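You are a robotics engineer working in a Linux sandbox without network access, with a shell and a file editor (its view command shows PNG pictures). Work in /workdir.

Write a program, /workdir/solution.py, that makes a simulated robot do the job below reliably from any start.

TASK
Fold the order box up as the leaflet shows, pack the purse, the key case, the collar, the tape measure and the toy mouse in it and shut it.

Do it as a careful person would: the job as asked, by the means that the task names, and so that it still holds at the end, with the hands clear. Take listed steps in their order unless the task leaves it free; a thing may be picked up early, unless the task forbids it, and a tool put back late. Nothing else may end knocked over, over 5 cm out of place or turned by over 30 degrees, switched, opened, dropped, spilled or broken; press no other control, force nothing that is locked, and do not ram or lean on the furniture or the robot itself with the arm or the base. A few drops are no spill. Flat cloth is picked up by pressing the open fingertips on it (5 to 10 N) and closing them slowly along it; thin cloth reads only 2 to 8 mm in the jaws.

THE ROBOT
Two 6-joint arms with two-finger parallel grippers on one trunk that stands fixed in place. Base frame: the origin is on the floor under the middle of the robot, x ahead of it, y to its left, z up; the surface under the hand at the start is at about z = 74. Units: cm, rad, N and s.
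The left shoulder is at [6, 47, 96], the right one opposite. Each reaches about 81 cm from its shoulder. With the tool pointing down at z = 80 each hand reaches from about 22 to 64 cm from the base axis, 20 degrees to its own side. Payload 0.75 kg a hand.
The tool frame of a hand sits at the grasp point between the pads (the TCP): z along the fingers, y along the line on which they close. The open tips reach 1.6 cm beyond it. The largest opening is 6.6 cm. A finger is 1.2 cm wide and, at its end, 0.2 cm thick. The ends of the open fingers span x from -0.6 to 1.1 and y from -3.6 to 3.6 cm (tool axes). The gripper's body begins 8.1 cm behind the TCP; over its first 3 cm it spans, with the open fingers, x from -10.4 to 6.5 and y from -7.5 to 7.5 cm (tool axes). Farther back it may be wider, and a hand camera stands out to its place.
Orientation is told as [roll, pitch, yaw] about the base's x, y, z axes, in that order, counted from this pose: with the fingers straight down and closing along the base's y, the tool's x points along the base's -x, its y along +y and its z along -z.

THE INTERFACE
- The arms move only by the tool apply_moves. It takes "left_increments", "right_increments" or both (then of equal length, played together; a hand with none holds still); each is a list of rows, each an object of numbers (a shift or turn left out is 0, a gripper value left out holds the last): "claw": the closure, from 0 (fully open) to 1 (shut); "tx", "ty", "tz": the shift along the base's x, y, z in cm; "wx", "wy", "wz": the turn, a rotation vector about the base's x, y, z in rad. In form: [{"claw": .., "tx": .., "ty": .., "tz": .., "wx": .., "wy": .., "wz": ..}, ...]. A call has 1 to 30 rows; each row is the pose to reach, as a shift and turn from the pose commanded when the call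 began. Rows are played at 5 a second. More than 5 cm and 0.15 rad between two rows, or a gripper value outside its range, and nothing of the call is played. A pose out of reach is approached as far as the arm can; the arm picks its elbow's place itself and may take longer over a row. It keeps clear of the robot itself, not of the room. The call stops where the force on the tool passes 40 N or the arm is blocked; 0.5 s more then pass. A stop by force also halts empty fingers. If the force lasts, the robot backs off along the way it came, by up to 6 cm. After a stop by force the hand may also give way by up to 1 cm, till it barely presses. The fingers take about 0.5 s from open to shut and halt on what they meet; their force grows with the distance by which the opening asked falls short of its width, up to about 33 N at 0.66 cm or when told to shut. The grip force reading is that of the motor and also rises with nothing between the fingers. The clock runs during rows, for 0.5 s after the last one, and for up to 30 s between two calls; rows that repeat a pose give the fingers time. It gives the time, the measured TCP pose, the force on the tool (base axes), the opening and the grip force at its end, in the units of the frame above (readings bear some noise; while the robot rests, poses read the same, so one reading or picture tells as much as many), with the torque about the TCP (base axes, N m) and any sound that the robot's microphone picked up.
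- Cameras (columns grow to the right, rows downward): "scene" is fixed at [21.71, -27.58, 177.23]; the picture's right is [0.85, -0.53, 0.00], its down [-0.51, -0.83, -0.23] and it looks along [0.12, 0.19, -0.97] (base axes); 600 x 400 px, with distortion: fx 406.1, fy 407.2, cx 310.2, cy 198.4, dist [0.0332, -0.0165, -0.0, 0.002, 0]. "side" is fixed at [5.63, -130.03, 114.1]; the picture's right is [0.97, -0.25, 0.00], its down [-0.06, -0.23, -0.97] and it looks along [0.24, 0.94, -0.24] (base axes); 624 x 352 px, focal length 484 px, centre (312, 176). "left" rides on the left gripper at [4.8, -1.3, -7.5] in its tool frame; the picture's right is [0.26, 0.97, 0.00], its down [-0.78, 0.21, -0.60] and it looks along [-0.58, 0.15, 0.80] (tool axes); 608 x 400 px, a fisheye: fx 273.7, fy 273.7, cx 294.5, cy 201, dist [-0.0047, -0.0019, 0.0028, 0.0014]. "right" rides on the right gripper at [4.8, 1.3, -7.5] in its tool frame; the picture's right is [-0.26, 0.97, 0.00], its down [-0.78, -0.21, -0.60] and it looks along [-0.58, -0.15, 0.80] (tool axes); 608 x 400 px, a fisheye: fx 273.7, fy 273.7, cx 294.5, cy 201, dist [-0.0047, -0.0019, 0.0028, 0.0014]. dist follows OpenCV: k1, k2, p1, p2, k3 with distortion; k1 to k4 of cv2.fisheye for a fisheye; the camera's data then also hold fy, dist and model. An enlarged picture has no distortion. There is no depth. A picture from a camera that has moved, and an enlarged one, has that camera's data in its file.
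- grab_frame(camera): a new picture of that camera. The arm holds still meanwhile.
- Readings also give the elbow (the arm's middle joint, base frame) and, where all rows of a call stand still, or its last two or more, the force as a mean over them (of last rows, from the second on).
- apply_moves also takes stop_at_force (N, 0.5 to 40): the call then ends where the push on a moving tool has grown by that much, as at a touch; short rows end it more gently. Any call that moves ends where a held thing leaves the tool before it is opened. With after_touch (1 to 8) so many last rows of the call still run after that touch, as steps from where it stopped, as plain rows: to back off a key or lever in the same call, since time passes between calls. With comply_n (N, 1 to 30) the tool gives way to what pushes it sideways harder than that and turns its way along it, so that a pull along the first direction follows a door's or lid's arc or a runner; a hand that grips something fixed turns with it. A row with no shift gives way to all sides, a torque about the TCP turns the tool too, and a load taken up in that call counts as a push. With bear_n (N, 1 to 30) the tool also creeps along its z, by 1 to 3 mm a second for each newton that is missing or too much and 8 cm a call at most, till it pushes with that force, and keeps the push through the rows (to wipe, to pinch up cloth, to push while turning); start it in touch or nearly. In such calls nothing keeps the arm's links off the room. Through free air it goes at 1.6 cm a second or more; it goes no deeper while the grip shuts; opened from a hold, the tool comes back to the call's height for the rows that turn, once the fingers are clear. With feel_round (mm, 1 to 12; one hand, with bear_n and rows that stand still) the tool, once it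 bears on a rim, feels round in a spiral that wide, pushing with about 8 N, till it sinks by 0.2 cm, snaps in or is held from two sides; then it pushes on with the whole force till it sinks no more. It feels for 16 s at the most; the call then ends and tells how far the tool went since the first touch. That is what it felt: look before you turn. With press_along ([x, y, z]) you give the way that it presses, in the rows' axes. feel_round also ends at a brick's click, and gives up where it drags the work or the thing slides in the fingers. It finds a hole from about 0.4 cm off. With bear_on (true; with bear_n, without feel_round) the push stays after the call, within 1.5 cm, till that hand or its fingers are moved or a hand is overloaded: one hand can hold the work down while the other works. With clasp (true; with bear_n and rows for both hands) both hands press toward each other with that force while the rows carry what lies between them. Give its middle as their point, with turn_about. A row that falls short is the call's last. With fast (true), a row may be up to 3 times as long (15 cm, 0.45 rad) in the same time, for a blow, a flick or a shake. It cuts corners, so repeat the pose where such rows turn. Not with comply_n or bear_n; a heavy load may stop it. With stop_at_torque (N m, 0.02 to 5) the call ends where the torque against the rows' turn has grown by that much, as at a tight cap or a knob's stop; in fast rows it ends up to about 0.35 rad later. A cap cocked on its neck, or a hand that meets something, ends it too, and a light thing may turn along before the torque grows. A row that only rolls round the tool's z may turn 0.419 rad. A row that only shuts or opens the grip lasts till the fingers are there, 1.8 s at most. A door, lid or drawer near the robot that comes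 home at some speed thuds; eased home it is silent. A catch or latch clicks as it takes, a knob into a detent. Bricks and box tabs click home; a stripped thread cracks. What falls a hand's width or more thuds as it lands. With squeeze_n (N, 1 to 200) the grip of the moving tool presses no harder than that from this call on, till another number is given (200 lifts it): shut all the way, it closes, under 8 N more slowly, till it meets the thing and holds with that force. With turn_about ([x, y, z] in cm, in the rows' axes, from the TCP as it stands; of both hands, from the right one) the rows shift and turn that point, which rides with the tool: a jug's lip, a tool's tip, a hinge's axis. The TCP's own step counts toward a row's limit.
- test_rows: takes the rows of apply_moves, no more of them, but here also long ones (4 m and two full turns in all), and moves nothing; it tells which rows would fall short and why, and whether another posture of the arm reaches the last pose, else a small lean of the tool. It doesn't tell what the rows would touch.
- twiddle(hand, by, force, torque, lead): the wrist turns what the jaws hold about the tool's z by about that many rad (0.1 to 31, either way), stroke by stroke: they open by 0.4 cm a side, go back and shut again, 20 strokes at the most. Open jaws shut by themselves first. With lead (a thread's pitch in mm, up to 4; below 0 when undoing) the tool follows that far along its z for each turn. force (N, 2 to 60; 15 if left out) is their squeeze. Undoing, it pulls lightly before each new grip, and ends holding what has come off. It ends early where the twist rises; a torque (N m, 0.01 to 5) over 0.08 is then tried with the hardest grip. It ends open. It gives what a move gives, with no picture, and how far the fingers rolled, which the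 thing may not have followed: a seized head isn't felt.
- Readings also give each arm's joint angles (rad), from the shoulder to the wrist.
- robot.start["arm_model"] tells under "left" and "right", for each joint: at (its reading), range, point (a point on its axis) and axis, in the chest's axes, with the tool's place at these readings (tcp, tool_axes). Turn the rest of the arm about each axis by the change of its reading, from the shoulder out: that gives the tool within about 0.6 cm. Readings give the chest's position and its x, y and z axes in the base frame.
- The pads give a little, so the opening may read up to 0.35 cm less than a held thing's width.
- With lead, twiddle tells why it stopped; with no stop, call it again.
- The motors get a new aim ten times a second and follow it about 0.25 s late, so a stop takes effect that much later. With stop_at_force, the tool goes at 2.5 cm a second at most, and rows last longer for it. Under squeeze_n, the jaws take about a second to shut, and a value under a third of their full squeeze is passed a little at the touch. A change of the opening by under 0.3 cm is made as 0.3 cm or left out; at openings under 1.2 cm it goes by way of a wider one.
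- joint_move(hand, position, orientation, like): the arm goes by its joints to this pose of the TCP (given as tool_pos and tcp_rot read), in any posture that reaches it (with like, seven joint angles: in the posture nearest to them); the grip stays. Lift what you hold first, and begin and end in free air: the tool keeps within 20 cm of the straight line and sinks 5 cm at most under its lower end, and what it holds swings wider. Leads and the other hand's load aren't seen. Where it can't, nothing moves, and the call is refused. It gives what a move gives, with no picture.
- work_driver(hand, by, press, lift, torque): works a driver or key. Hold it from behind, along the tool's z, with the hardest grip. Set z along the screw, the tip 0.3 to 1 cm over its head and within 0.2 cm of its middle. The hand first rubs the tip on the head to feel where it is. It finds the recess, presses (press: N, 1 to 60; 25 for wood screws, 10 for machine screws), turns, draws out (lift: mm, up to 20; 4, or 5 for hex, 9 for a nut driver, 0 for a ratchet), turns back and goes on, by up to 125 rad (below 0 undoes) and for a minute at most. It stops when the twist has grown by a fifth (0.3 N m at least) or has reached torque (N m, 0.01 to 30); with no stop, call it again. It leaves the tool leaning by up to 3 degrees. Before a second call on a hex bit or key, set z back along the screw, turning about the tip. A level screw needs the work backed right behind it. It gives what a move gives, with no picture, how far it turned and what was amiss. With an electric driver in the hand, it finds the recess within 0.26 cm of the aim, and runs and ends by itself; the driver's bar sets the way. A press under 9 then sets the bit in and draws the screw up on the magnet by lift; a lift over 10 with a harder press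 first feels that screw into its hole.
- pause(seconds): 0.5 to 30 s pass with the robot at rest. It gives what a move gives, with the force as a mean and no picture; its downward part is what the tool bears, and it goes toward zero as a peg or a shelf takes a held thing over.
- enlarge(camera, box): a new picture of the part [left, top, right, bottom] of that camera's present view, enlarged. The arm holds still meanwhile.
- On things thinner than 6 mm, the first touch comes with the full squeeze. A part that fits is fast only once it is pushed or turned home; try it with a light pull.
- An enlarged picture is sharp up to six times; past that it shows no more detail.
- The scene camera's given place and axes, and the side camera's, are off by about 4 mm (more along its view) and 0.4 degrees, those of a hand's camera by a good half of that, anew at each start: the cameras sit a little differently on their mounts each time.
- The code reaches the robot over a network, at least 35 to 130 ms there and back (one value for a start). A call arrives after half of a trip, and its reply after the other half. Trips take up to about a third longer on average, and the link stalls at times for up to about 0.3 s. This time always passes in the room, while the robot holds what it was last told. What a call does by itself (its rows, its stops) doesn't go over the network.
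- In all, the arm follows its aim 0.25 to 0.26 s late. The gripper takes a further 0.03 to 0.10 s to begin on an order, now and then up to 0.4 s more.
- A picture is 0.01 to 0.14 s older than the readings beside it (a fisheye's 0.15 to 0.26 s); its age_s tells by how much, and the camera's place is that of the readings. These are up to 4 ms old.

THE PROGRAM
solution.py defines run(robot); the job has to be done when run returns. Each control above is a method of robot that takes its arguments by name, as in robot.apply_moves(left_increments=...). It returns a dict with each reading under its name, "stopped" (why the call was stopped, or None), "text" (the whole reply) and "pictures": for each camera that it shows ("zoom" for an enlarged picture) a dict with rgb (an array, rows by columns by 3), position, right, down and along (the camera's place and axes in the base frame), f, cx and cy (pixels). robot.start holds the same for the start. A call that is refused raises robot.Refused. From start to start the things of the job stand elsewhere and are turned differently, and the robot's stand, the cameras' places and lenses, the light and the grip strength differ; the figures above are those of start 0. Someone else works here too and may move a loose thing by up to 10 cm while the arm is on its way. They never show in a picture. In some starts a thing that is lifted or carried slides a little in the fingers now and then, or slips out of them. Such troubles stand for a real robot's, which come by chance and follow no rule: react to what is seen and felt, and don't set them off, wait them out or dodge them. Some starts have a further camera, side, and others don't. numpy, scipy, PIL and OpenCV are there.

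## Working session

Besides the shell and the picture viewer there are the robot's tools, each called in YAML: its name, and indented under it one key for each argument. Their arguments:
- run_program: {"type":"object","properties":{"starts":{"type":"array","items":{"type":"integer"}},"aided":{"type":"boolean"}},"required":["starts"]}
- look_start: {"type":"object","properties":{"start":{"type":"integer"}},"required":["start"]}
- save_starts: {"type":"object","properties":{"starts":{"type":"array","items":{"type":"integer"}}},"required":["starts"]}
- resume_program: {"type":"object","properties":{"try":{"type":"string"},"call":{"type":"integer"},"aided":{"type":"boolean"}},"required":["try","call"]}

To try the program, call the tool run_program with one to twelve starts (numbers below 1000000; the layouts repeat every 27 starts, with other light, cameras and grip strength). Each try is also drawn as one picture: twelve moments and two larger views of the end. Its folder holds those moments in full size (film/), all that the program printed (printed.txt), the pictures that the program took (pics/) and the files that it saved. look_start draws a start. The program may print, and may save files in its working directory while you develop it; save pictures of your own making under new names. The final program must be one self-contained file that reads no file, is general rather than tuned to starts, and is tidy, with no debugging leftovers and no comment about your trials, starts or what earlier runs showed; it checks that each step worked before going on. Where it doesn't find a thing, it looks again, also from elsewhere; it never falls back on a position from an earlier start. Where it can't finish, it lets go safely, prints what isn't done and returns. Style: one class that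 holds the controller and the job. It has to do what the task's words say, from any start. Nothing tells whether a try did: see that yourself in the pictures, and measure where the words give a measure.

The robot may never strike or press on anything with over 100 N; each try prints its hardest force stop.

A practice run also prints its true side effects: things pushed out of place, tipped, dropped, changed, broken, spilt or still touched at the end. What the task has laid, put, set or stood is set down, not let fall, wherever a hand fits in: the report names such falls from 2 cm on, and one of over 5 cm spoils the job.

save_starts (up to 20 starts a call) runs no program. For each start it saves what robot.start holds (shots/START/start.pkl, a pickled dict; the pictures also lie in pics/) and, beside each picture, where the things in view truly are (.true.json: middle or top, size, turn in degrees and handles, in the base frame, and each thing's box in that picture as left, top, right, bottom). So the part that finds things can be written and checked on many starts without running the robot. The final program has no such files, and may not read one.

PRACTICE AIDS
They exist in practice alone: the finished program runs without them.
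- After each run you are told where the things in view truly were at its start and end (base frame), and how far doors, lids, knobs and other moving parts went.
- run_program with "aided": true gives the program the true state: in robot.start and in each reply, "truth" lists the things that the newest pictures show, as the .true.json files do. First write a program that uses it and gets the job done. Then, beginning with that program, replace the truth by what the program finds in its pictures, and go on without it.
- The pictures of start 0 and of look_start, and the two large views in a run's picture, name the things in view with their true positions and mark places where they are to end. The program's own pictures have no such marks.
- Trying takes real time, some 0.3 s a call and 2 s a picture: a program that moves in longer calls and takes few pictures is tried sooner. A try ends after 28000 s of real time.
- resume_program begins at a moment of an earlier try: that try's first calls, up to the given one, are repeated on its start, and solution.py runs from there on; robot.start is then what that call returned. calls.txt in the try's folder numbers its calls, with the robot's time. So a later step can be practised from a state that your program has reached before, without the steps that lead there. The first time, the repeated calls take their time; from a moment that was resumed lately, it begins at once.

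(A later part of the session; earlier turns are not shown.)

```bash
cd /workdir; cat src/25_goods.py src/40_job.py src/90_tail.py
```

```text
    # ---------------------------------------------------------------- the goods

    def footprint(self, panels):
        return self.silhouette([(corners[:, 1::-1] - [-75, 10]) * 2 for corners in panels], plan(2).shape)

    def off_box(self):
        """How far each point of the plan is from the box."""
        return ndimage.distance_transform_edt(1 - self.footprint(self.panels())) / 2

    def map_table(self):
        """Notes how high things stand about the table, and finds the goods; the hands are parked."""
        cam, grid = self.overhead(), plan(2)
        self.balance(cam)
        tint, light = self.tints(cam, grid)
        share = np.clip((tint - WOOD) @ (MAT - WOOD) / ((MAT - WOOD) ** 2).sum(), 0, 1)
        foreign = np.linalg.norm(tint - WOOD - share[..., None] * (MAT - WOOD), axis=-1) > .12
        spotted = contrast(tint, light, 11) > .09
        bare = self.off_box() > 1.3
        bulky = ndimage.binary_opening(foreign & bare, np.ones((12, 12)))
        behind = ndimage.median_filter(foreign, 7) & bare & (grid[..., 0] > 52)
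        leaflets = ndimage.binary_opening(behind, np.ones((17, 5)))
        self.heights = np.maximum(4.2 * bulky, np.minimum(27, np.maximum.accumulate(leaflets, 0).cumsum(0)))
        self.heights[grid[..., 0] < 18] = 12
        self.leaflet = grid[leaflets & (np.abs(grid[..., 1] + 17) < 25), 0].min(initial=99)
        self.find(*GOODS)
        for x, y, _ in self.goods.values():
            bare &= np.linalg.norm(grid - [x, y], axis=-1) > 3.8
        small = ndimage.binary_opening((foreign | spotted) & bare, np.ones((2, 2)))
        self.heights = np.maximum(self.heights, 2.5 * small)

    @staticmethod
    def read_plan(values, points):
        return ndimage.map_coordinates(values, np.moveaxis((points[..., :2] - [10, -75]) * 2, -1, 0),
                                       order=1, mode='nearest')

    def relief(self, name):
        """The heights over the plan of all but this good."""
        grid, heights = plan(2), self.heights.copy()
        for other, (x, y, yaw) in self.goods.items():
            if other != name:
                heights = np.maximum(heights, 2 * (self.outside(other, grid - [x, y], yaw) < .1))
        if self.standing:
            u, v, _ = np.moveaxis(self.local(np.insert(grid, 2, 0, -1)), -1, 0)
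            walls = np.abs(np.maximum(np.abs(u) - 9.1, np.abs(v) - 8.2)) < .3
            lid = (np.abs(u) < 9.4) & (-30 < v) & (v < -8.4)
            return np.maximum(heights, np.where(lid, -.7 * v - 2, 5.6 * walls))
        for corners in self.panels():
            heights = np.maximum(heights, (corners[:, 2].max() - self.table) * self.footprint([corners]))
        return heights

    @staticmethod
    def outside(name, offsets, yaw):
        """How far these offsets from a good's middle lie outside its outline."""
        good, offsets = GOODS[name], offsets + 1e-6
        share = np.linalg.norm(offsets @ turn(yaw * UP)[:2, :2] / good.size * 2, ord=good.squareness, axis=-1)
        return np.linalg.norm(offsets, axis=-1) * (1 - 1 / share)

    def spot(self, cam, name, middle, reach):
        """Seeks a good by colour and outline in a picture, that far round a point of the plan; True if it was found."""
        def directions(values):
            """The slope's angle, doubled, and its square."""
            dx, dy = np.gradient(values, 1 / scale, axis=(0, 1))
            xx, yy, xy = ((one * other).sum(-1, keepdims=True) for one, other in ((dx, dx), (dy, dy), (dx, dy)))
            return np.dstack([xx - yy, 2 * xy]), xx + yy

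        good, scale = GOODS[name], 4 if reach > 15 else 8
        grid = plan(scale, np.subtract(middle, reach + 4), np.add(middle, reach + 4))
        tint, light = self.tints(cam, grid, 1.)
        alike = (np.clip(3.5 * (1 - np.linalg.norm(tint - good.colour, axis=-1) / good.spread), 0, 1)
                 * (good.light[0] < light) * (light < good.light[1]))
        edges, strength = directions(cv2.GaussianBlur(np.dstack([tint, .3 * np.log(light)]), (0, 0), .1 * scale))
        edges /= np.maximum(strength, .01)
        ears = np.clip((tint - [.11, -.1]) / .07, 0, 1).prod(-1) * (light > .5) * (name == 'toy mouse')
        ears -= ndimage.grey_opening(ears, int(1.3 * scale))
        offsets, best = plan(scale, (-4, -4), (4.01, 4.01)), (.46, None)
        for yaw in np.radians(np.arange(0, 180 if good.size[0] > good.size[1] else 1, 24 / scale)):
            off = self.outside(name, offsets, yaw)
            inside, rim = (off < 0) & (off > (-.9 if name == 'collar' else -9)), np.abs(off[..., None]) < .15
            outline = np.divide(*directions(off[..., None]), where=rim, out=np.zeros_like(offsets))
            score = match(np.maximum(alike, ears), inside / inside.sum()) * match(edges, outline / rim.sum())
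            if name == 'toy mouse' and reach > 5:       # its pink ears tell it from shadows and other grey things
                score -= np.maximum(0, .3 - 2 * match(ears, inside) / scale ** 2)
            if score.max() > best[0]:
                row, column = np.unravel_index(score.argmax(), score.shape)
                best = score.max(), np.r_[grid[row + 4 * scale, column + 4 * scale], yaw]
        self.score = best[0]  #D
        if best[1] is not None:
            self.goods[name] = best[1]
        return best[1] is not None

    def find(self, *names):
        """Finds goods anywhere on the table: from above, and failing that with the left hand's camera."""
        def pictures():
            for x, y, radius in ((34, 12, 20), (58, 12, 20), (46, -10, 22), (46, 32, 22), (46, 0, 45)):
                yield self.overhead(np.array([x, y, self.table]), radius)
            for x, y in ((58, 18), (44, 8), (36, 22), (48, 34), (48, -2), (34, -5)):
                point = np.array([x, y, self.table + 15])
                self.fly('left', point, self.leaning('left', point, 25), OPEN, rest=2)
                yield self.snap('left')

        for cam in pictures():
            names = [name for name in names if not self.spot(cam, name, (47, 5), 36)]
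            if not names:
                return
        raise Trouble(f'the {" and the ".join(names)} is not to be seen')

    def approach(self, hands, name, point, closings, height=.9, like=None):
        """The best way for a hand to be round a good at a point: clear of other things and within reach.

        closings are (direction, the good's width that way, cost); like is a lean to keep near to.
        """
        berth = .3 * ndimage.maximum_filter(np.minimum(self.heights, 2.5), 5)       # round what is not ours to touch
        heights, ways = np.maximum(ndimage.maximum_filter(self.relief(name), 3), berth), []
        leans, tilts = (0, 8, -8, 16, -16, 23, -23, 29, -29, 34, -34, 39, -39, -44, -49), (0, 7, -7, 14, -14)
        for (yaw, width, cost), lean, tilt, flip in itertools.product(closings, leans, tilts, (0, np.pi)):
            tool = turn((yaw + flip - np.pi / 2) * UP) @ turn([np.radians(tilt), 0, 0])
            tool = tool @ turn([0, np.radians(lean), 0]) @ HOME
            opening = min(OPEN, width + (2 if like is None else 1))
            low = .3 + .6 * abs(tool[2, 0]) + width / 2 * abs(tool[2, 1])
            tip = np.r_[point[:2], self.table + height] + tool[:, 2] * (.9 - low) / -tool[2, 2]
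            hull = tip + (np.r_[FINGERS + np.sign(FINGERS) * [0, opening / 2, 0], BODY] - TIP) @ tool.T
            room = self.read_plan(heights, hull)
            clash = np.max(np.where(room > .5, room + .6, 0) + self.table - hull[:, 2], initial=0)
            clash += np.max(self.table + 2.2 - hull[len(FINGERS):, 2], initial=0)
            cost += abs(lean) + 3 * abs(tilt) + 25 * clash + (0 if like is None else 1.2 * abs(lean - like))
            for hand in hands:
                swing = np.linalg.norm(rotvec(tool @ self.arms[hand].goal[1].T))
                ways.append(SimpleNamespace(hand=hand, tip=tip, tool=tool, yaw=yaw, width=width, opening=opening,
                                            lean=lean, cost=cost + 2 * swing + 40 * (hand == 'right')))
        for way in sorted(ways, key=lambda way: way.cost):
            if self.reaches(way.hand, way.tip, way.tool):
                return way
        raise Trouble(f'no hand reaches the {name} at {np.round(point[:2])}')

    def grasp(self, name):
        """The best way to take a good as it lies."""
        place, (length, width) = self.goods[name], GOODS[name].size
        if length == width:
            return self.approach(HANDS, name, place, [(yaw, width, 0) for yaw in np.arange(12) * np.pi / 12])
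        offs = (0, .2, -.2, .45, -.45) if name == 'toy mouse' else (0, .2, -.2)
        closings = [(place[2] + np.pi / 2 + off, width + 2 * off ** 2, 400 * off ** 2) for off in offs]
        lengthwise = {'purse': 8, 'toy mouse': 30, 'key case': 45}[name]
        closings += [(place[2] + off, length, lengthwise + 800 * off ** 2) for off in offs[:3]]
        return self.approach(HANDS, name, place, closings)

    def pick(self, name):
        """Takes hold of a good, looking at it once more from close above; gives the way it is held."""
        was, way = self.goods[name], self.grasp(name)
        self.fly(way.hand, way.tip - 8.5 * way.tool[:, 2], way.tool, OPEN, rest=2)
        cam = self.snap(way.hand)
        seen = self.spot(cam, name, was[:2], 5)
        shift, swing = np.r_[self.goods[name][:2] - was[:2], 0], np.sin(self.goods[name][2] - was[2])
        steep = np.linalg.norm(cam.position[:2] - was[:2]) < .55 * (cam.position[2] - self.table)
        print('  pick', name, way.hand, 'lean', way.lean, 'w', round(way.width, 1), 'shift', shift[:2], round(swing * 57), 'score', round(self.score, 2), 'steep' * int(steep))  #D
        if not seen or np.linalg.norm(shift) > (1 if steep else 1.8) or abs(swing) > (.3 if steep else .5):
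            raise Trouble(f'the {name} has moved')
        if steep and self.reaches(way.hand, way.tip + shift, way.tool):     # a slanting view is the less exact one
            way.tip = way.tip + shift
        self.move(way.hand, (way.tip - 3 * way.tool[:, 2], None, way.opening), step=2)
        self.move(way.hand, way.tip, step=.8, rest=1)
        self.watch(name, way, 'down')  #D
        way.width, expected = self.grip(way.hand, 0, 8 if name == 'toy mouse' else 14, 2), way.width
        print('  width', way.width)  #D
        if not GOODS[name].size[1] - .7 < way.width < expected + .8:
            raise Trouble(f'the {name} is not in the fingers')
        return way

    def set_down(self, name, held, point, closings):
        """Carries a held good to a point, no higher than need be, and sets it down."""
        hand, heights = held.hand, ndimage.maximum_filter(self.relief(name), 17)
        way = self.approach([hand], name, point, [(yaw, held.width, 0) for yaw in closings], like=held.lean)
        track, tools, *_ = map(np.array, zip(*self.flight(hand, way.tip, way.tool, step=1)))
        tilts = np.linalg.norm((tools @ held.tool[2])[:, :2], axis=1)       # of the good, along the track
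        lift = (np.max(np.clip(self.read_plan(heights, track), 2, 6.5) + 2.8 * tilts) + 1.1) * UP
        way.tip = way.tip + (.05 + tilts[-1]) * UP
        print('  put', name, np.round(point[:2], 1), 'lean', way.lean, 'lift', lift[2].round(1))  #D
        self.carrying = True
        self.move(hand, held.tip + lift, step=1.2)
        self.play({hand: self.flight(hand, way.tip + lift, way.tool, step=2.5)})
        self.move(hand, way.tip + 1.2 * UP, step=1.5)
        self.move(hand, (way.tip, None, None, -1.5 * UP), step=.5, rest=1)
        self.carrying = False
        self.goods[name][:2] = point[:2]
        self.grip(hand, min(OPEN, held.width + 1.1), 200, 2)
        self.move(hand, (way.tip - 3 * way.tool[:, 2], None, None, FREE), way.tip - 6 * way.tool[:, 2],
                  (way.tip - 9 * way.tool[:, 2], None, OPEN))

    def free_spot(self, name, hand):
        """A clear place for a good: beside the work, or, for the right hand, where the left one can take it over."""
        grid = plan(2)
        x, y = np.moveaxis(grid, -1, 0)
        room = ndimage.distance_transform_edt(self.relief(name) < .5) / 2
        far = {side: np.linalg.norm(grid - arm.point[1, :2], axis=-1) for side, arm in self.arms.items()}
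        cost = (20 * np.maximum(0, GOODS[name].size[0] / 2 + 1.3 - room) + 1.5 * np.maximum(0, 5.5 - room)
                + .2 * np.linalg.norm(grid - [46, 18], axis=-1) + .5 * np.maximum(0, far[hand] - 58)
                + np.maximum(0, 11 - ndimage.distance_transform_edt(self.heights < 5) / 2))
        if hand == 'left':
            cost += 30 * (self.off_box() < 3.5) + 5 * np.maximum(0, np.interp(x, *WORK) + 2.5 - y)
        else:
            cost += (30 if self.standing else 3) * (self.off_box() < 3.5) + 2 * np.maximum(0, far['left'] - 57)
        cost[(far[hand] > 64) | (far[hand] < 30) | (x < 31)] = np.inf
        return grid[np.unravel_index(cost.argmin(), cost.shape)]

    def still_near(self, name, reach):
        """Looks for a good from above, that far round where it was last; True if it is there."""
        self.park(*HANDS)
        was = self.goods[name][:2]
        return self.spot(self.overhead(np.r_[was, self.table], 13), name, was, reach)

    def lies_right(self, name, in_box):
        """Looks for a good; True if it lies in the box, or else clear of the folding and handy to the left hand."""
        if in_box:
            self.park(*HANDS)
            self.look()
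        was = self.goods[name][:2]  #D
        if not self.still_near(name, 10):
            self.find(name)
            self.park(*HANDS)
        x, y, yaw = self.goods[name]
        print('  see', name, self.goods[name][:2] - was, round(self.score, 2))  #D
        if not in_box:
            clear = y > np.interp(x, *WORK) and self.read_plan(self.off_box(), np.array([[x, y]])) > 2.6
            return clear and self.grasp(name).hand == 'left'
        rim = plan(4, (-3, -3), (3, 3))
        u, v, _ = self.local(np.insert(rim[self.outside(name, rim, yaw) < 0] + [x, y], 2, 0, -1)).T
        return np.abs(u).max() < 8.2 and -8.2 < v.min() and v.max() < 7.2

    def bring(self, name, into_box):
        """Sees to it that a good lies in the box, or else out of the way; gives the number of tries that this took."""
        fallen = False
        for tries in range(10):
            if self.lies_right(name, into_box) and not fallen:
                return tries
            fallen = False
            try:
                held = self.pick(name)
                if into_box and held.hand == 'left' and held.width < 5.2:
                    across = self.box[2] + (0 if name == 'toy mouse' and held.width < 3.5 else np.pi / 2)
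                    self.set_down(name, held, self.at(*GOODS[name].slot), [across])
                else:
                    self.set_down(name, held, self.free_spot(name, held.hand), np.radians(range(0, 180, 20)))
            except Trouble as trouble:
                fallen = self.carrying
                self.recover(trouble)
        raise Trouble(f'the {name} is not {"in the box" if into_box else "out of the way"}')

    # ---------------------------------------------------------------- the job

    def attempt(self, action, names, expected, settings, slack=0):
        """Does an action; then finds the box afresh, and from the action's picture how these panels stand."""
        try:
            cam = action()
        except Trouble as trouble:
            self.recover(trouble)
            cam, slack = self.overhead(self.at(0, -7), 30), 0
            settings = [setting for setting in settings if not 0 < setting[0] < 30]     # too slight to see from above
        self.folds.update(zip(names, expected))
        self.look()
        if cam:
            self.judge(cam, names, settings, slack)
        return self.folds[names[0]]

    def bend(self, name, action, expected, least, angles, slack=0):
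        """Repeats an action till the panel stands at so many degrees at least."""
        for _ in range(9):
            if self.attempt(action, [name], [expected], [[angle] for angle in angles], slack) >= least:
                return
        raise Trouble(f'the {name} does not fold')

    def place(self, x, y, degrees=0., within=.7):
        """Slides the box till it lies at a place."""
        place = np.array([x, y, np.radians(degrees)])
        for attempt in range(9):
            if np.abs((self.box - place) * [1, 1, 22]).max() < within + min(.2 * attempt, .7):
                return
            self.park(*HANDS)
            try:
                self.shift_blank(place + (place - self.box) * [0, 0, .35])      # it turns less than the fingers
                self.box = place
            except Trouble as trouble:
                self.recover(trouble)
            self.look()
        raise Trouble('the box does not slide to its place')

    def prepare(self):
        for hand in HANDS:
            self.synchronise(hand)
        self.park(*HANDS)
        for hand in HANDS:
            self.survey(hand)
        for hand in HANDS:
            self.sound(hand)
        self.calibrate()
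        self.look()
        self.map_table()

    def clear_room(self, names=GOODS):
        """Puts these goods out of the way of the folding, and any that no longer lie where they were left."""
        for _ in range(4):
            names = [name for name in GOODS if name in names or not self.still_near(name, 1.5)]
            names.sort(key=lambda name: -self.goods[name][1])
            print('  room', names)  #D
            if not sum(self.bring(name, into_box=False) for name in names):
                break
            names = ()
        self.look()

    def start_crease(self, name):
        def action():
            self.place(*place)
            return self.crack(*how, next(bites))

        near, far, bites = min(45., self.leaflet - 16.5), min(40.5, self.leaflet - 17.2), itertools.cycle((10, 8, 13))
        place, *how = {'inner wall': ((36.7, -15.3, 7), (-2.2, 19.69), (0, 1), 5.39, (1, 0), 1, 39, .72),
                       'near wall': ((near, -13), (-14.53, -4), (-1, 0), 5.43, (0, -1), -1, 33, .8),
                       'near wing': ((near, -13, 0, 1.6), (-13.45, -23), (-1, 0), 4.65, (0, -1), -1, 31, 1.1),
                       'far wall': ((far, -13), (14.53, -5), (1, 0), 5.43, (0, -1), -1, 31, .8),
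                       'far wing': ((far, -13, 0, 1.6), (13.45, -23), (1, 0), 4.65, (0, -1), -1, 30, 1.1),
                       'flap': ((far, -8.2), (0, -34.7), (0, -1), 4.6, (1, 0), 1, 30, 1.1)}[name]
        self.bend(name, action, 13, 5 if name == 'inner wall' else 7, range(0, 31), slack=3)

    def start_creases(self):
        for name in ('inner wall', 'near wall', 'near wing', 'far wall', 'far wing', 'flap'):
            self.start_crease(name)

    def stand(self, name, hold, expected, least, *how, **options):
        def action():
            if next(tries) and self.folds[name] < 20:       # the fingertip has not got under its edge
                self.folds[name] = 0
                self.start_crease(name)
                self.place(x, y)
            self.hold('left', *hold)
            return self.fold_over(name, *how, **options)

        (x, y, _), tries = self.box, itertools.count()
        self.bend(name, action, expected, least, range(0, 120))

    def raise_sides(self):
        self.clear_room(names=())
        self.place(min(40.5, self.leaflet - 17.2), -8.2)
        hold = (5, 28, 4, 18)
        self.stand('near wall', hold, 89, 80, (-9.1, -2), (-1, 0), (0, -1), 5.43, 150, 18, lean=6, tilt=8, slide=4)
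        self.stand('far wall', hold, 90, 80, (9.1, -3), (1, 0), (0, -1), 5.43, 145, 18, lean=16, slide=2)

    def turn_ear(self, name, hand, lean):
        def action():
            self.hold(*(('left', 5, 28, 4, 18) if hand == 'right' else ('right', -3.6, 35, 0, 18)))
            return self.fold_ear(name, hand, lean)

        self.folds[name] = -28
        self.bend(name, action, 88, 70, range(-60, 120, 2))

    def turn_ears(self):
        self.turn_ear('far back ear', 'right', 18)
        self.turn_ear('near back ear', 'right', 18)
        self.turn_ear('near front ear', 'left', 20)
        self.turn_ear('far front ear', 'left', 30)

    def lock_front(self):
        def action():
            self.hold('right', -3.6, 35, 0, 18)
            if self.folds['front wall'] < 30:
                self.raise_front()
            self.roll_front() if self.folds['front wall'] < 80 else self.straddle_front()
            return self.seat_front()

        locked, self.clicks = (90, 88, 92), 0
        for _ in range(5):
            self.clear_room(names=())
            standing = self.attempt(action, ('front wall', 'wall top', 'inner wall'), locked,
                                    [(0, 0, 11), (48, 0, 13), (50, 52, 61), locked]) > 80
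            print('  clicks',self.clicks)  #D
            if standing and self.clicks >= 2:
                self.standing = True
                return
        raise Trouble('the front wall does not lock')

    def ready_lid(self):
        self.clear_room(names=())
        self.place(38.8, 4.8)
        hold = (-15.5, 35, 5, 21)
        self.stand('near wing', hold, 95, 86, (-8.8, -24), (-1, 0), (0, -1), 4.65, 161, 5, lean=16)
        self.stand('far wing', hold, 97, 86, (8.8, -24), (1, 0), (0, -1), 4.65, 160, 5, lean=16)
        self.stand('flap', hold, 65, 45, (2, -30.1), (0, -1), (1, 0), 4.6, 118, 3, lean=5, tilt=20)
        self.park(*HANDS)

    def raise_back(self):
        def lift():
            self.hold('left', -1, 28, 4.5, 18)
            return self.lift_lid()

        def push():
            self.hold('left', -1, 28, 4.5, 18)
            return self.raise_lid()

        self.bend('back wall', lift, 18, 10, range(0, 60))
        self.bend('back wall', push, 34, 24, range(0, 70))

    def pack(self):
        for name in [*GOODS, *GOODS]:       # the second round finds them all in place
            self.bring(name, into_box=True)

    def close(self):
        names, covered = ('back wall', 'lid', 'flap'), False
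        for _ in range(4):
            try:
                self.press_lid() if covered else self.shut()
            except Trouble as trouble:
                self.recover(trouble)
            self.park(*HANDS)
            cam = self.overhead(self.at(0, -7), 30)
            covered = not any(self.spot(cam, name, self.goods[name][:2], 6) for name in ('tape measure', 'purse'))
            self.folds.update(zip(names, (90, 90, 90)))
            if not covered:
                self.judge(cam, names, [(wall, lid, 70) for wall in range(24, 67, 6) for lid in range(6, 49, 6)])
            self.look()
            if covered and self.lid_is_down():
                return
        raise Trouble('the lid does not shut')

    def work(self):
        steps = [('measure the arms', self.prepare), ('make room', self.clear_room),
                 ('start the creases', self.start_creases), ('raise the sides', self.raise_sides),
                 ('turn the ears in', self.turn_ears), ('lock the front wall', self.lock_front),
                 ('fold the wings and the flap', self.ready_lid), ('raise the back', self.raise_back),
                 ('pack the goods', self.pack), ('shut the lid', self.close)]
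        for done, (_, step) in enumerate(steps):
            try:
                step()
            except (Trouble, self.robot.Refused) as trouble:
                print(f'Stopped, as {trouble}. Still to do: {", ".join(what for what, _ in steps[done:])}.')
                with contextlib.suppress(Trouble, self.robot.Refused):
                    self.let_go()
                return
        print('The box is folded, packed and shut.')


def run(robot):
    BoxJob(robot).work()
```

```bash
cd /workdir; cat src/30_fold.py
```

```text
    # ---------------------------------------------------------------- folding

    def stance(self, side, toward, tilt=0., lean=0., skew=0., bulge=1):
        """Tool axes for a pair of fingers, and which of them stands on the given side (box axes).

        tilt lowers that finger, lean lays the hand over toward the second direction, skew turns it
        about the upright; the hand's bulge points that way too (1) or the other way (-1).
        """
        tilt, lean, skew = np.radians([tilt, lean, skew])
        side, toward = self.along(*side), self.along(*toward)
        out, over = side * np.cos(skew) + toward * np.sin(skew), toward * np.cos(skew) - side * np.sin(skew)
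        back = (UP * np.cos(tilt) + out * np.sin(tilt)) * np.cos(lean) + over * np.sin(lean)
        tool = axes(-back, out * np.cos(tilt) - UP * np.sin(tilt))
        return (tool, 1) if tool[:, 0] @ toward * bulge < 0 else (tool * [-1, -1, 1], -1)

    def leaning(self, hand, point, lean):
        """Tool axes of a hand that leans toward its shoulder, its bulge on the upper side."""
        home = unit((self.arms[hand].point[1] - point) * [1, 1, 0])
        tool = axes(-UP * np.cos(np.radians(lean)) - home * np.sin(np.radians(lean)), np.cross(UP, home))
        return tool if tool[:, 0] @ home > 0 else tool * [-1, -1, 1]

    def shift_blank(self, place):
        """Slides the blank to a place, a fingertip of each hand pressing on it."""
        def choose(hand, v, best):
            leans = sorted(range(0, 45, 5), key=lambda lean: abs(lean - best))
            for u, lean in itertools.product((np.clip(32 - self.at(0, v)[0], 0, 6), -7), leans):
                spots[hand], tools[hand] = (u, v), self.leaning(hand, self.at(u, v), lean)
                if all(self.reaches(hand, self.at(u, v, 0, box), tools[hand]) for box in (self.box, place)):
                    return
            raise Trouble(f'the {hand} hand does not reach the box')

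        spots, tools = {}, {}
        choose('left', 1.5 if self.standing else 11 if self.folds['inner wall'] else 16.5, 25)
        choose('right', -18, 10)
        self.play({hand: self.flight(hand, self.at(*spots[hand], 7), tools[hand], 0) for hand in HANDS})
        self.play({hand: self.line(hand, [self.at(*spots[hand], 1.2)], step=2.5) for hand in HANDS})
        level = dict.fromkeys(HANDS, .3)
        for _ in range(2):      # a fingertip that sinks below its aim has not yet met the card
            self.play({hand: self.line(hand, [(self.at(*spots[hand], level[hand]), None, None, -9 * UP)], step=.4)
                       for hand in HANDS})
            level = {hand: min(level[hand], self.tip(hand)[2] - self.table) for hand in HANDS}
            print('  level', np.array(list(level.values())), end='')  #D
        travel = {hand: self.at(*spots[hand], 0, place) - self.at(*spots[hand]) for hand in HANDS}
        count = int(max(map(np.linalg.norm, travel.values())) / .8) + 1
        between = [self.box + (place - self.box) * share for share in np.arange(1, count + 1) / count]
        push = {hand: 4 * unit(travel[hand]) - 9 * UP for hand in HANDS}
        self.play({hand: [self.line(hand, [(self.at(*spots[hand], level[hand], box), None, None, push[hand])])[-1]
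                          for box in between] for hand in HANDS}, rest=1)
        self.play({hand: self.line(hand, [(self.at(*spots[hand], z, place), None, None, FREE) for z in (.8, 8)])
                   for hand in HANDS})

    def touch_down(self, hand, point, newtons, finger=0):
        """Sets a fingertip on a surface near this point and presses so hard; gives the point of touch."""
        self.move(hand, point + .9 * UP, finger=finger, step=3)
        self.move(hand, point + .1 * UP, (point, None, None, -newtons * UP), finger=finger, step=.45)
        return np.r_[point[:2], self.tip(hand, finger)[2]]

    def insist(self, hand, point, direction, finger=0, most=22):
        """Pushes harder along a direction till the fingertip has come as far as this point."""
        push = max(self.arms[hand].push @ direction, 0)
        for _ in range(5):
            short = (point - self.tip(hand, finger)) @ direction
            if short < .12 or push >= most:
                break
            push = min(push + 2 + 7 * short, most)
            self.move(hand, (point, None, None, push * direction), finger=finger, rest=1)

    def hold(self, hand, v, lean, opening, newtons):
        """Presses the base panel on the table, leaning toward the hand's own side."""
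        if self.holder == hand:
            return
        self.park(*HANDS)
        tool, _ = self.stance((1, 0), (0, 1 if hand == 'left' else -1), lean=lean)
        spot = self.at(0, v, CARD + .1 + .6 * np.sin(np.radians(lean)))
        self.fly(hand, spot + 8.5 * tool[:, 2] / tool[2, 2], tool, opening)
        self.touch_down(hand, spot, newtons)
        self.holder = hand

    def crack(self, edge, side, width, toward, bulge, roll, span, bite, hand='right'):
        """Starts a flat panel's crease; gives a picture of it, unless the fingers have felt its edge to the end.

        One fingertip pins the card behind the crease, the other bites on the cut edge, and the hand rolls
        over the first.  A short first stroke leaves the edge a little off the table for a better bite.
        """
        def tool(tilt):
            return self.stance(side, toward, tilt, 0, 0, bulge)[0]

        def roll_to(*tilts, opening=None, rest=0):
            arm.opening = self.width(hand)
            pivot = np.r_[self.tip(hand, -outer)[:2], spot[2] + CARD]
            self.move(hand, *((pivot, tool(tilt), opening, press) for tilt in tilts), finger=-outer, step=9, rest=rest)
            log.append(self.width(hand))  #D

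        def twist():
            return np.cross(out, UP) @ self.reply[hand + '_torque']

        arm, out, outer = self.arms[hand], self.along(*side), self.stance(side, toward, 0, 0, 0, bulge)[1]
        spot, press = self.at(*edge, .1) + .4 * out, -22 * UP - 2 * out
        self.fly(hand, spot + 6 * UP - out, tool(3.4), min(OPEN, width + span), outer)
        self.touch_down(hand, spot, 13, outer)
        self.move(hand, (spot - .6 * out, None, None, -14 * UP - 4 * out), finger=outer, step=.3)
        log = [self.tip(hand, outer)[2] - self.table]  #D
        spot, level = self.tip(hand, outer) + .15 * UP, 2.4
        self.move(hand, (spot, None, None, press), (spot, tool(2.9)), finger=outer)
        lost_to_friction = np.clip(24 - np.linalg.norm(self.reply[hand + '_ft_force']), 0, 8)
        press = press - lost_to_friction * UP
        self.move(hand, (spot, None, None, press), (spot, tool(level)), finger=outer)
        first = twist()
        twists = [first]  #D
        while level > -.5 and twist() > max(first - .4, -.35):      # till the inner fingertip takes the load
            level -= .3
            self.move(hand, (spot, tool(level)), finger=outer)
            twists.append(twist())  #D
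        log += [level, -press[2], self.width(hand)]  #D
        self.grip(hand, width - .1, 8)
        roll_to(level - .8, level - 1.6)
        roll_to(level - 1.6, opening=min(OPEN, self.width(hand) + .45), rest=3)
        roll_to(level - .7, level + .2)
        self.grip(hand, width - .3, bite)
        log.append(self.width(hand))  #D
        roll_to(*(level - np.array([.5, 1.2, 2, 3, 4])))
        roll_to(*np.linspace(-4.5, -13, 7))
        roll_to(*np.linspace(-15, -roll, 9), rest=6)
        print('  crack', bite, np.round(log, 2), 'g', self.reply[hand + '_grip_force'], 'F', np.linalg.norm(self.reply[hand + '_ft_force']).round(), np.round(twists, 1))  #D
        pivot, held = self.tip(hand, -outer), self.reply[hand + '_grip_force'] > 1
        self.move(hand, (pivot, None, min(OPEN, arm.opening + .5), FREE), (pivot + .8 * UP, None, OPEN),
                  pivot + 7 * UP - 6 * out, finger=-outer)
        self.grip(hand, OPEN, 200)
        return None if held else self.snap(hand)

    def fold_over(self, name, hinge, side, toward, width, angle, dwell, lean, tilt=3., slide=0., hand='right'):
        """Hooks a started panel by its edge and lays it over, so that it stays standing; gives a picture of it."""
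        def ray(degrees):
            return out * np.cos(np.radians(degrees)) + UP * np.sin(np.radians(degrees))

        tool, finger = self.stance(side, toward, tilt, lean)
        hinge, out, over = self.at(*hinge, .1 + .6 * np.sin(np.radians(lean))), self.along(*side), self.along(*toward)
        now, reach = self.folds[name], width - 1.2
        below = hinge + width * ray(now) - min(1.5, width * ray(now)[2] - .1) * UP
        self.fly(hand, np.r_[(below + 1.2 * out)[:2], hinge[2] + 8], tool, OPEN, finger)
        self.move(hand, below + 1.2 * out + 1.4 * UP, finger=finger, step=3)
        self.move(hand, below + 1.2 * out, below + .2 * out, below - .6 * out + .4 * UP,
                  *(hinge + width * ray(degrees) - .8 * out - 1.2 * UP
                    for degrees in (30, 45, 60) if degrees > now + 12),
                  *[(hinge + reach * ray(80) + slide * over, None, 2.5)] * int(now < 60),
                  *((hinge + reach * ray(degrees) + slide * over, None, 2.5) for degrees in np.linspace(100, angle, 3)),
                  finger=finger, step=.9)
        self.insist(hand, hinge + reach * ray(angle) + slide * over, ray(angle + 90), finger)
        d=self.tip(hand,finger)-hinge; print('  tip angle',round(np.degrees(np.arctan2(d[2],d@out))),'r',round(np.hypot(d[2],d@out),1),'push',np.linalg.norm(self.arms[hand].push).round())  #D
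        self.see('  over', hinge, half=9)  #D
        self.wait(dwell)
        back = (reach, angle - 25), (reach, .62 * angle), (width + 1.5, .6 * angle)
        self.move(hand, *((hinge + radius * ray(degrees) + slide * over, None, None, FREE) for radius, degrees in back),
                  (hinge + 12 * UP + slide * over, None, OPEN), finger=finger, step=1.2, rest=2)
        return self.snap(hand)

    def fold_ear(self, name, hand, lean):
        """Sweeps an ear round with the outer fingertip, low down, then squeezes it toward its wall; gives a picture."""
        def spot(beyond, inside):
            return self.at((9.1 - inside) * su, (8.25 + beyond) * sv, 1.7)

        def arc(radius, degrees):
            return spot(radius * np.cos(np.radians(degrees)), radius * np.sin(np.radians(degrees)))

        su, sv, now = 1 if 'far' in name else -1, 1 if 'front' in name else -1, round(self.folds[name])
        tilted, outer = self.stance((su, 0), (0, sv), 4, lean)
        tool = self.stance((su, 0), (0, sv), 0, lean)[0]
        self.fly(hand, arc(5.2, now - 30) + 7 * UP, tilted, OPEN, outer)
        self.move(hand, arc(5.2, now - 30), finger=outer)
        self.move(hand, *(arc(4.5, degrees) for degrees in np.linspace(now, 100, 6)),
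                  (spot(-.6, 2.5), tool, 2.), spot(1.1, 2.5), finger=outer, step=.9)
        self.move(hand, (spot(1.1, -1.8), None, 6.3), (spot(-1.5, -1.4), None, 5.9), (spot(-2.5, -.05), None, 3.8),
                  (spot(-3.4, .25), None, 2.2), finger=outer, step=.9)
        self.see('  squeezed', spot(0, 0), half=9)  #D
        self.wait(3)
        self.move(hand, (spot(-2.5, 0), None, 3.8), (spot(-1.5, -.3), None, 4.8), (spot(1.5, -1), None, 5.4),
                  spot(2.5, -1), spot(4, -1) + 6 * UP, (spot(5, -.5) + 10 * UP, None, OPEN),
                  finger=outer, step=1.2, rest=2)
        return self.snap(hand)

    def raise_front(self, hand='left'):
        """Hooks the inner wall's edge and lifts the front wall against the ears, which sets its crease."""
        def arc(radius, degrees):
            return self.at(0, 8.45 + radius * np.cos(np.radians(degrees)), radius * np.sin(np.radians(degrees)))

        tool, outer = self.stance((0, 1), (-1, 0), 30, 0, 0, -1)
        self.fly(hand, self.at(0, 20.6, 7), tool, OPEN, outer)
        self.move(hand, self.at(0, 20.6, 1.5), finger=outer, step=3)
        self.move(hand, self.at(0, 20.6, .4), self.at(0, 18.2, .5), arc(9.7, 15),
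                  *(arc(9.6, degrees) for degrees in (30, 45, 60, 75, 90, 102)), finger=outer, step=.9)
        self.see('  up', self.at(0, 8, 4), half=11)  #D
        self.wait(2)
        self.move(hand, arc(9.6, 75), arc(10.5, 55), arc(14, 48), finger=outer, step=2)
        self.see('  free', self.at(0, 10, 4), half=11)  #D

    def astride(self, v, z, tilt, opening, newtons=0.):
        """A stop for the inner one of two fingers on either side of the front wall."""
        tool, _ = self.stance((0, 1), (-1, 0), tilt, np.interp(tilt, (12, 45), (14, 0)), 0, -1)
        return self.at(0, v, z), tool, opening, -newtons * UP

    def roll_front(self, hand='left'):
        """Rolls the inner wall over the ears with one finger while the other backs the wall."""
        stop, inner = self.astride, -self.stance((0, 1), (-1, 0), 0, 0, 0, -1)[1]
        self.fly(hand, *stop(17.5, 8, 45, 4)[:3], inner)
        # Of the two creases at the top, the outer one has to give first, so the push begins close to them.
        self.move(hand, self.at(0, 13, 7.7), self.at(0, 8.5, 7.9), finger=inner, step=.9)
        for pose in (self.at(0, 6.8, 7.3), stop(6.2, 6.2, 42, 3.6, 3), stop(6.5, 5, 25, 2.6, 6),
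                     stop(4.4, 4.2, 8, 4.3, 2)):
            self.move(hand, pose, finger=inner, step=.4)
            self.see('  roll', self.at(0, 8, 4), half=11)  #D
        self.move(hand, stop(5, 2.6, 3, 3.7, 4), stop(6, 1.5, 0, 2.6, 4), stop(6.2, .5, 0, 2.4, 8),
                  finger=inner, step=.5, rest=1)
        self.see('  low', self.at(0, 8, 4), half=11); self.show(hand,'  ',inner)  #D
        # The tabs have to ride over the base, so the finger pushes at the very foot and lifts a little.
        self.move(hand, stop(6.2, .5, 0, 2.4), stop(7, .65, 0, 1.55), stop(7.9, .9, 0, .6),
                  finger=inner, step=.3, rest=2)

    def straddle_front(self, hand='left'):
        """Comes down over the rolled front wall with a finger on either side."""
        stop, inner = self.astride, -self.stance((0, 1), (-1, 0), 0, 0, 0, -1)[1]
        self.fly(hand, *stop(5.5, 9, 0, 4.8)[:3], inner)
        self.move(hand, stop(5.5, 1.8, 0, 4.8), stop(7.9, 1.6, 0, .6), finger=inner, step=.9, rest=2)

    def seat_front(self, hand='left'):
        """Pinches the wall, wipes the tabs down into their slots with a light grip and presses them home."""
        self.grip(hand, 0, 200)
        self.see('  pinched', self.at(0, 8, 4), half=11); self.show(hand)  #D
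        self.grip(hand, 0, 6)
        self.move(hand, (self.tip(hand) - .4 * UP, None, None, -18 * UP), step=.2, rest=3)
        self.see('  wiped', self.at(0, 8, 4), half=11); self.show(hand)  #D
        self.grip(hand, 3, 200)
        self.move(hand, (self.at(0, 8.2, 1), None, None, FREE), self.at(0, 8.2, 8))
        top, tool = self.at(0, 8.2, 5.5), self.stance((1, 0), (0, 1), lean=5)[0]
        self.fly(hand, top + 2.5 * UP, tool, 0)
        self.touch_down(hand, top, 20)
        self.see('  seated', self.at(0, 8, 4), half=11)  #D
        self.move(hand, (top + UP, None, None, FREE), (top + 7 * UP, None, OPEN), rest=2)
        return self.snap(hand)

    def swung(self, degrees, length=1., height=0.):
        """A length along a panel that has swung up from the back by so many degrees, and a height over it."""
        c, s = np.cos(np.radians(degrees)), np.sin(np.radians(degrees))
        return self.along(0, height * s - length * c, length * s + height * c)

    def lift_lid(self, hand='right'):
        """Lifts the lid by its near wing, which swivels between the pads; the pull bends the back wall's crease."""
        def stop(degrees, length=14.8, height=3., opening=None, pull=0.):
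            normal = self.along(-1, 0) + self.swung(degrees, 0, .22)
            fingers = self.swung(.2 * degrees, 0, -1)
            tool = axes(fingers - unit(normal) * (fingers @ unit(normal)), normal)
            return hinge + self.swung(degrees, length, height), tool, opening, self.swung(degrees, pull, .6 * pull)

        hinge = self.at(-8.15, -8.45)
        self.fly(hand, *stop(0, height=9, opening=5)[:3])
        self.move(hand, stop(0))
        self.grip(hand, 0, 12, 2)
        self.move(hand, *(stop(degrees, pull=3.5) for degrees in range(8, 65, 8)))
        self.see('  lifted', self.at(0, -18, 6), half=18, both=1); self.show(hand)  #D
        self.wait(3)
        self.move(hand, *(stop(degrees) for degrees in (54, 44, 34, 26)), rest=1)
        self.see('  lowered', self.at(0, -18, 6), half=18, both=1); self.show(hand)  #D
        self.move(hand, stop(26, opening=4), stop(32, 15, 10, 4), step=2.5)
        self.grip(hand, OPEN, 200)
        return self.snap(hand)

    def push_lid(self, wall, lid, length, lean, push=0.):
        """A stop for the closed fingers on the lid's outside, at these angles of the back wall and the lid."""
        point = self.at(0, -8.45) + self.swung(wall, 5.55) + self.swung(wall + lid, length, -.45)
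        return point, self.stance((1, 0), (0, -1), lean=lean)[0], 0, self.swung(wall + lid, 0, push)

    def raise_lid(self, hand='right'):
        """Goes under the lid and pushes the back wall upright."""
        self.fly(hand, self.at(0, -33, 14), self.stance((1, 0), (0, -1), lean=45)[0], 0)
        self.move(hand, self.at(0, -32, 3), self.at(0, -26.3, 3), step=2.5)
        self.see('  under', self.at(0, -18, 6), half=18, both=1)  #D
        self.move(hand, *(self.push_lid(wall, lid, 13 + wall / 100, 45) for wall, lid in
                          ((20, 0), (35, 2), (50, 4), (65, 6), (80, 8), (92, 12))), step=2)
        self.see('  up', self.at(0, -10, 10), half=18, both=1)  #D
        self.wait(8)
        self.move(hand, self.push_lid(75, 5, 14, 45), self.push_lid(50, 0, 16, 45), (self.at(0, -31, 18), None, OPEN),
                  step=2.5, rest=2)
        return self.snap(hand)

    def shut(self):
        """The right hand swings the lid over and spans its crease; the left tucks the flap in and presses it home."""
        def tool(tilt):
            return self.stance((0, -1), (-1, 0), tilt, 5, 0, -1)[0]

        def span(lid, push, gap=0.):
            foot, start, ray = self.at(0, -8.65 - gap, 4.1), hinge + self.swung(90 + lid, 0, -.15), self.swung(90 + lid)
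            ahead = (start - foot) @ ray
            point = start + ray * (np.sqrt(ahead ** 2 + OPEN ** 2 - (start - foot) @ (start - foot)) - ahead)
            return point, tool(np.degrees(np.arcsin((point - foot)[2] / OPEN))), OPEN, self.swung(90 + lid, 0, push)

        def flap(lid, bend, off=.25, push=0.):
            lever = np.interp(lid, (62, 80), (3.5, 2.4))
            point = hinge + self.swung(90 + lid, 16.1) + self.swung(90 + lid + bend, lever, -off)
            return point, tool(-40), 0, self.swung(90 + lid + bend, 0, push)

        def tuck():
            """Bends the flap well back while the lid is high, then lowers both; False if it catches on the wall."""
            self.fly('left', self.at(0, 13, 14), tool(-40), 0)
            self.move('right', span(58, 3), finger=front, step=.4)
            self.see('  left off', P, half=14); self.show('right','',front)  #D
            self.move('left', flap(58, 62, 1.8), flap(58, 72), step=1)
            for lid, bend in ((59, 88), (61, 102), (68, 105), (74, 103), (80, 100)):
                self.play({'left': self.line('left', [flap(lid, bend, push=3)], step=.4),
                           'right': self.line('right', [span(lid, 3)], front, step=.12)}, rest=1)
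                self.see(f'  tuck {lid} {bend}', P, half=11); self.show('left')  #D
                if lid > 70 and (self.tip('left') - self.aim('left'))[2] > .45:
                    self.move('left', (self.tip('left') + self.along(0, 4, 1), None, None, FREE), step=.8)
                    return False
            return True

        P = self.at(0, 0, 6)  #D
        hinge, top = self.at(0, -8.45, 5.55), self.at(0, 8.1, 5.9)
        front = -self.stance((0, -1), (-1, 0), 0, 0, 0, -1)[1]
        self.park(*HANDS)
        self.fly('left', top + 4 * UP, self.stance((1, 0), (0, 1), lean=40)[0], 0)
        self.touch_down('left', top, 12)
        self.fly('right', self.at(0, -33, 16), tool(45), 0)
        self.move('right', self.at(0, -30, 5), step=3)
        self.move('right', *(self.push_lid(wall, lid, 13 + wall / 100, 45)[0] for wall, lid in
                             ((25, 0), (35, 2), (50, 4), (65, 6), (80, 8), (91, 12))), finger=front, step=1.6)
        self.see('  up', P, half=14)  #D
        self.move('right', (self.push_lid(90, 18, 11, 45)[0], None, OPEN), self.push_lid(90, 25, 7, 45)[0],
                  finger=front, step=1)
        self.see('  slid', P, half=14)  #D
        self.move('right', span(38, 3, 1.6), span(53, 3), finger=front, step=.5)
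        self.see('  spanned', P, half=14)  #D
        self.move('left', (top + self.along(0, .4, .6), None, None, FREE), self.at(0, 14, 11), step=2.5)
        if not any(tuck() for _ in range(3)):
            raise Trouble('the flap catches on the front wall')
        self.move('left', (self.at(0, 9, 7.5), None, None, FREE), self.at(0, 9, 10), (self.at(0, 6.5, 9.5), tool(-25)))
        self.see('  in', P, half=11)  #D
        home = self.at(0, 6.5, 5.6)
        self.play({'left': self.line('left', [self.at(0, 6.5, 6), (home, None, None, -2 * UP)], step=.4),
                   'right': self.line('right', [span(85, 2)], front, step=.1)})
        self.insist('left', home, -UP, most=10)
        self.see('  pressed', P, half=11, both=1); self.show('left')  #D
        self.wait(10)
        self.move('right', (self.aim('right') + self.along(0, -1, 1), None, None, FREE), self.at(0, -11, 15), step=1.5)
        self.see('  right off', P, half=11, both=1)  #D
        self.move('left', (self.at(0, 6.5, 6.5), None, None, FREE), self.at(0, 9, 14), step=1)

    def press_lid(self, hand='left'):
        """Presses a lid home that stands ajar."""
        self.fly(hand, self.at(0, 5, 13), self.stance((1, 0), (0, 1), lean=20)[0], 0)
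        self.move(hand, self.at(0, 6.5, 8), self.at(0, 6.5, 6), (self.at(0, 6.5, 5.6), None, None, -2 * UP), step=.4)
        self.insist(hand, self.at(0, 6.5, 5.6), -UP, most=10)
        self.wait(15)
        self.move(hand, (self.at(0, 6.5, 6.5), None, None, FREE), self.at(0, 9, 14), step=1)

    def lid_is_down(self, hand='left'):
        """Looks at the front: the bright lid has to begin right at the top of the duller wall."""
        self.fly(hand, self.at(0, 17, 12), self.stance((1, 0), (0, 1), lean=25, bulge=-1)[0], OPEN, rest=2)
        cam, grid = self.snap(hand), plan(2.5, (-4, 2.4), (4.1, 10.1))
        self.park(hand)
        colours = sample(cam.image, project(cam, self.at(grid[..., 0], grid[..., 1], 5.7)))
        light = np.percentile(colours[..., 1], 75, axis=0)
        bright = light > .75 * light.max()
        edge = grid[0, bright, 1].max()
        print('  lid', (100 * light / self.white[hand][1]).round().astype(int), edge)  #D
        return light.max() > .6 * self.white[hand][1] and 7.4 < edge < 9.9 and bright[grid[0, :, 1] < edge].all()
```

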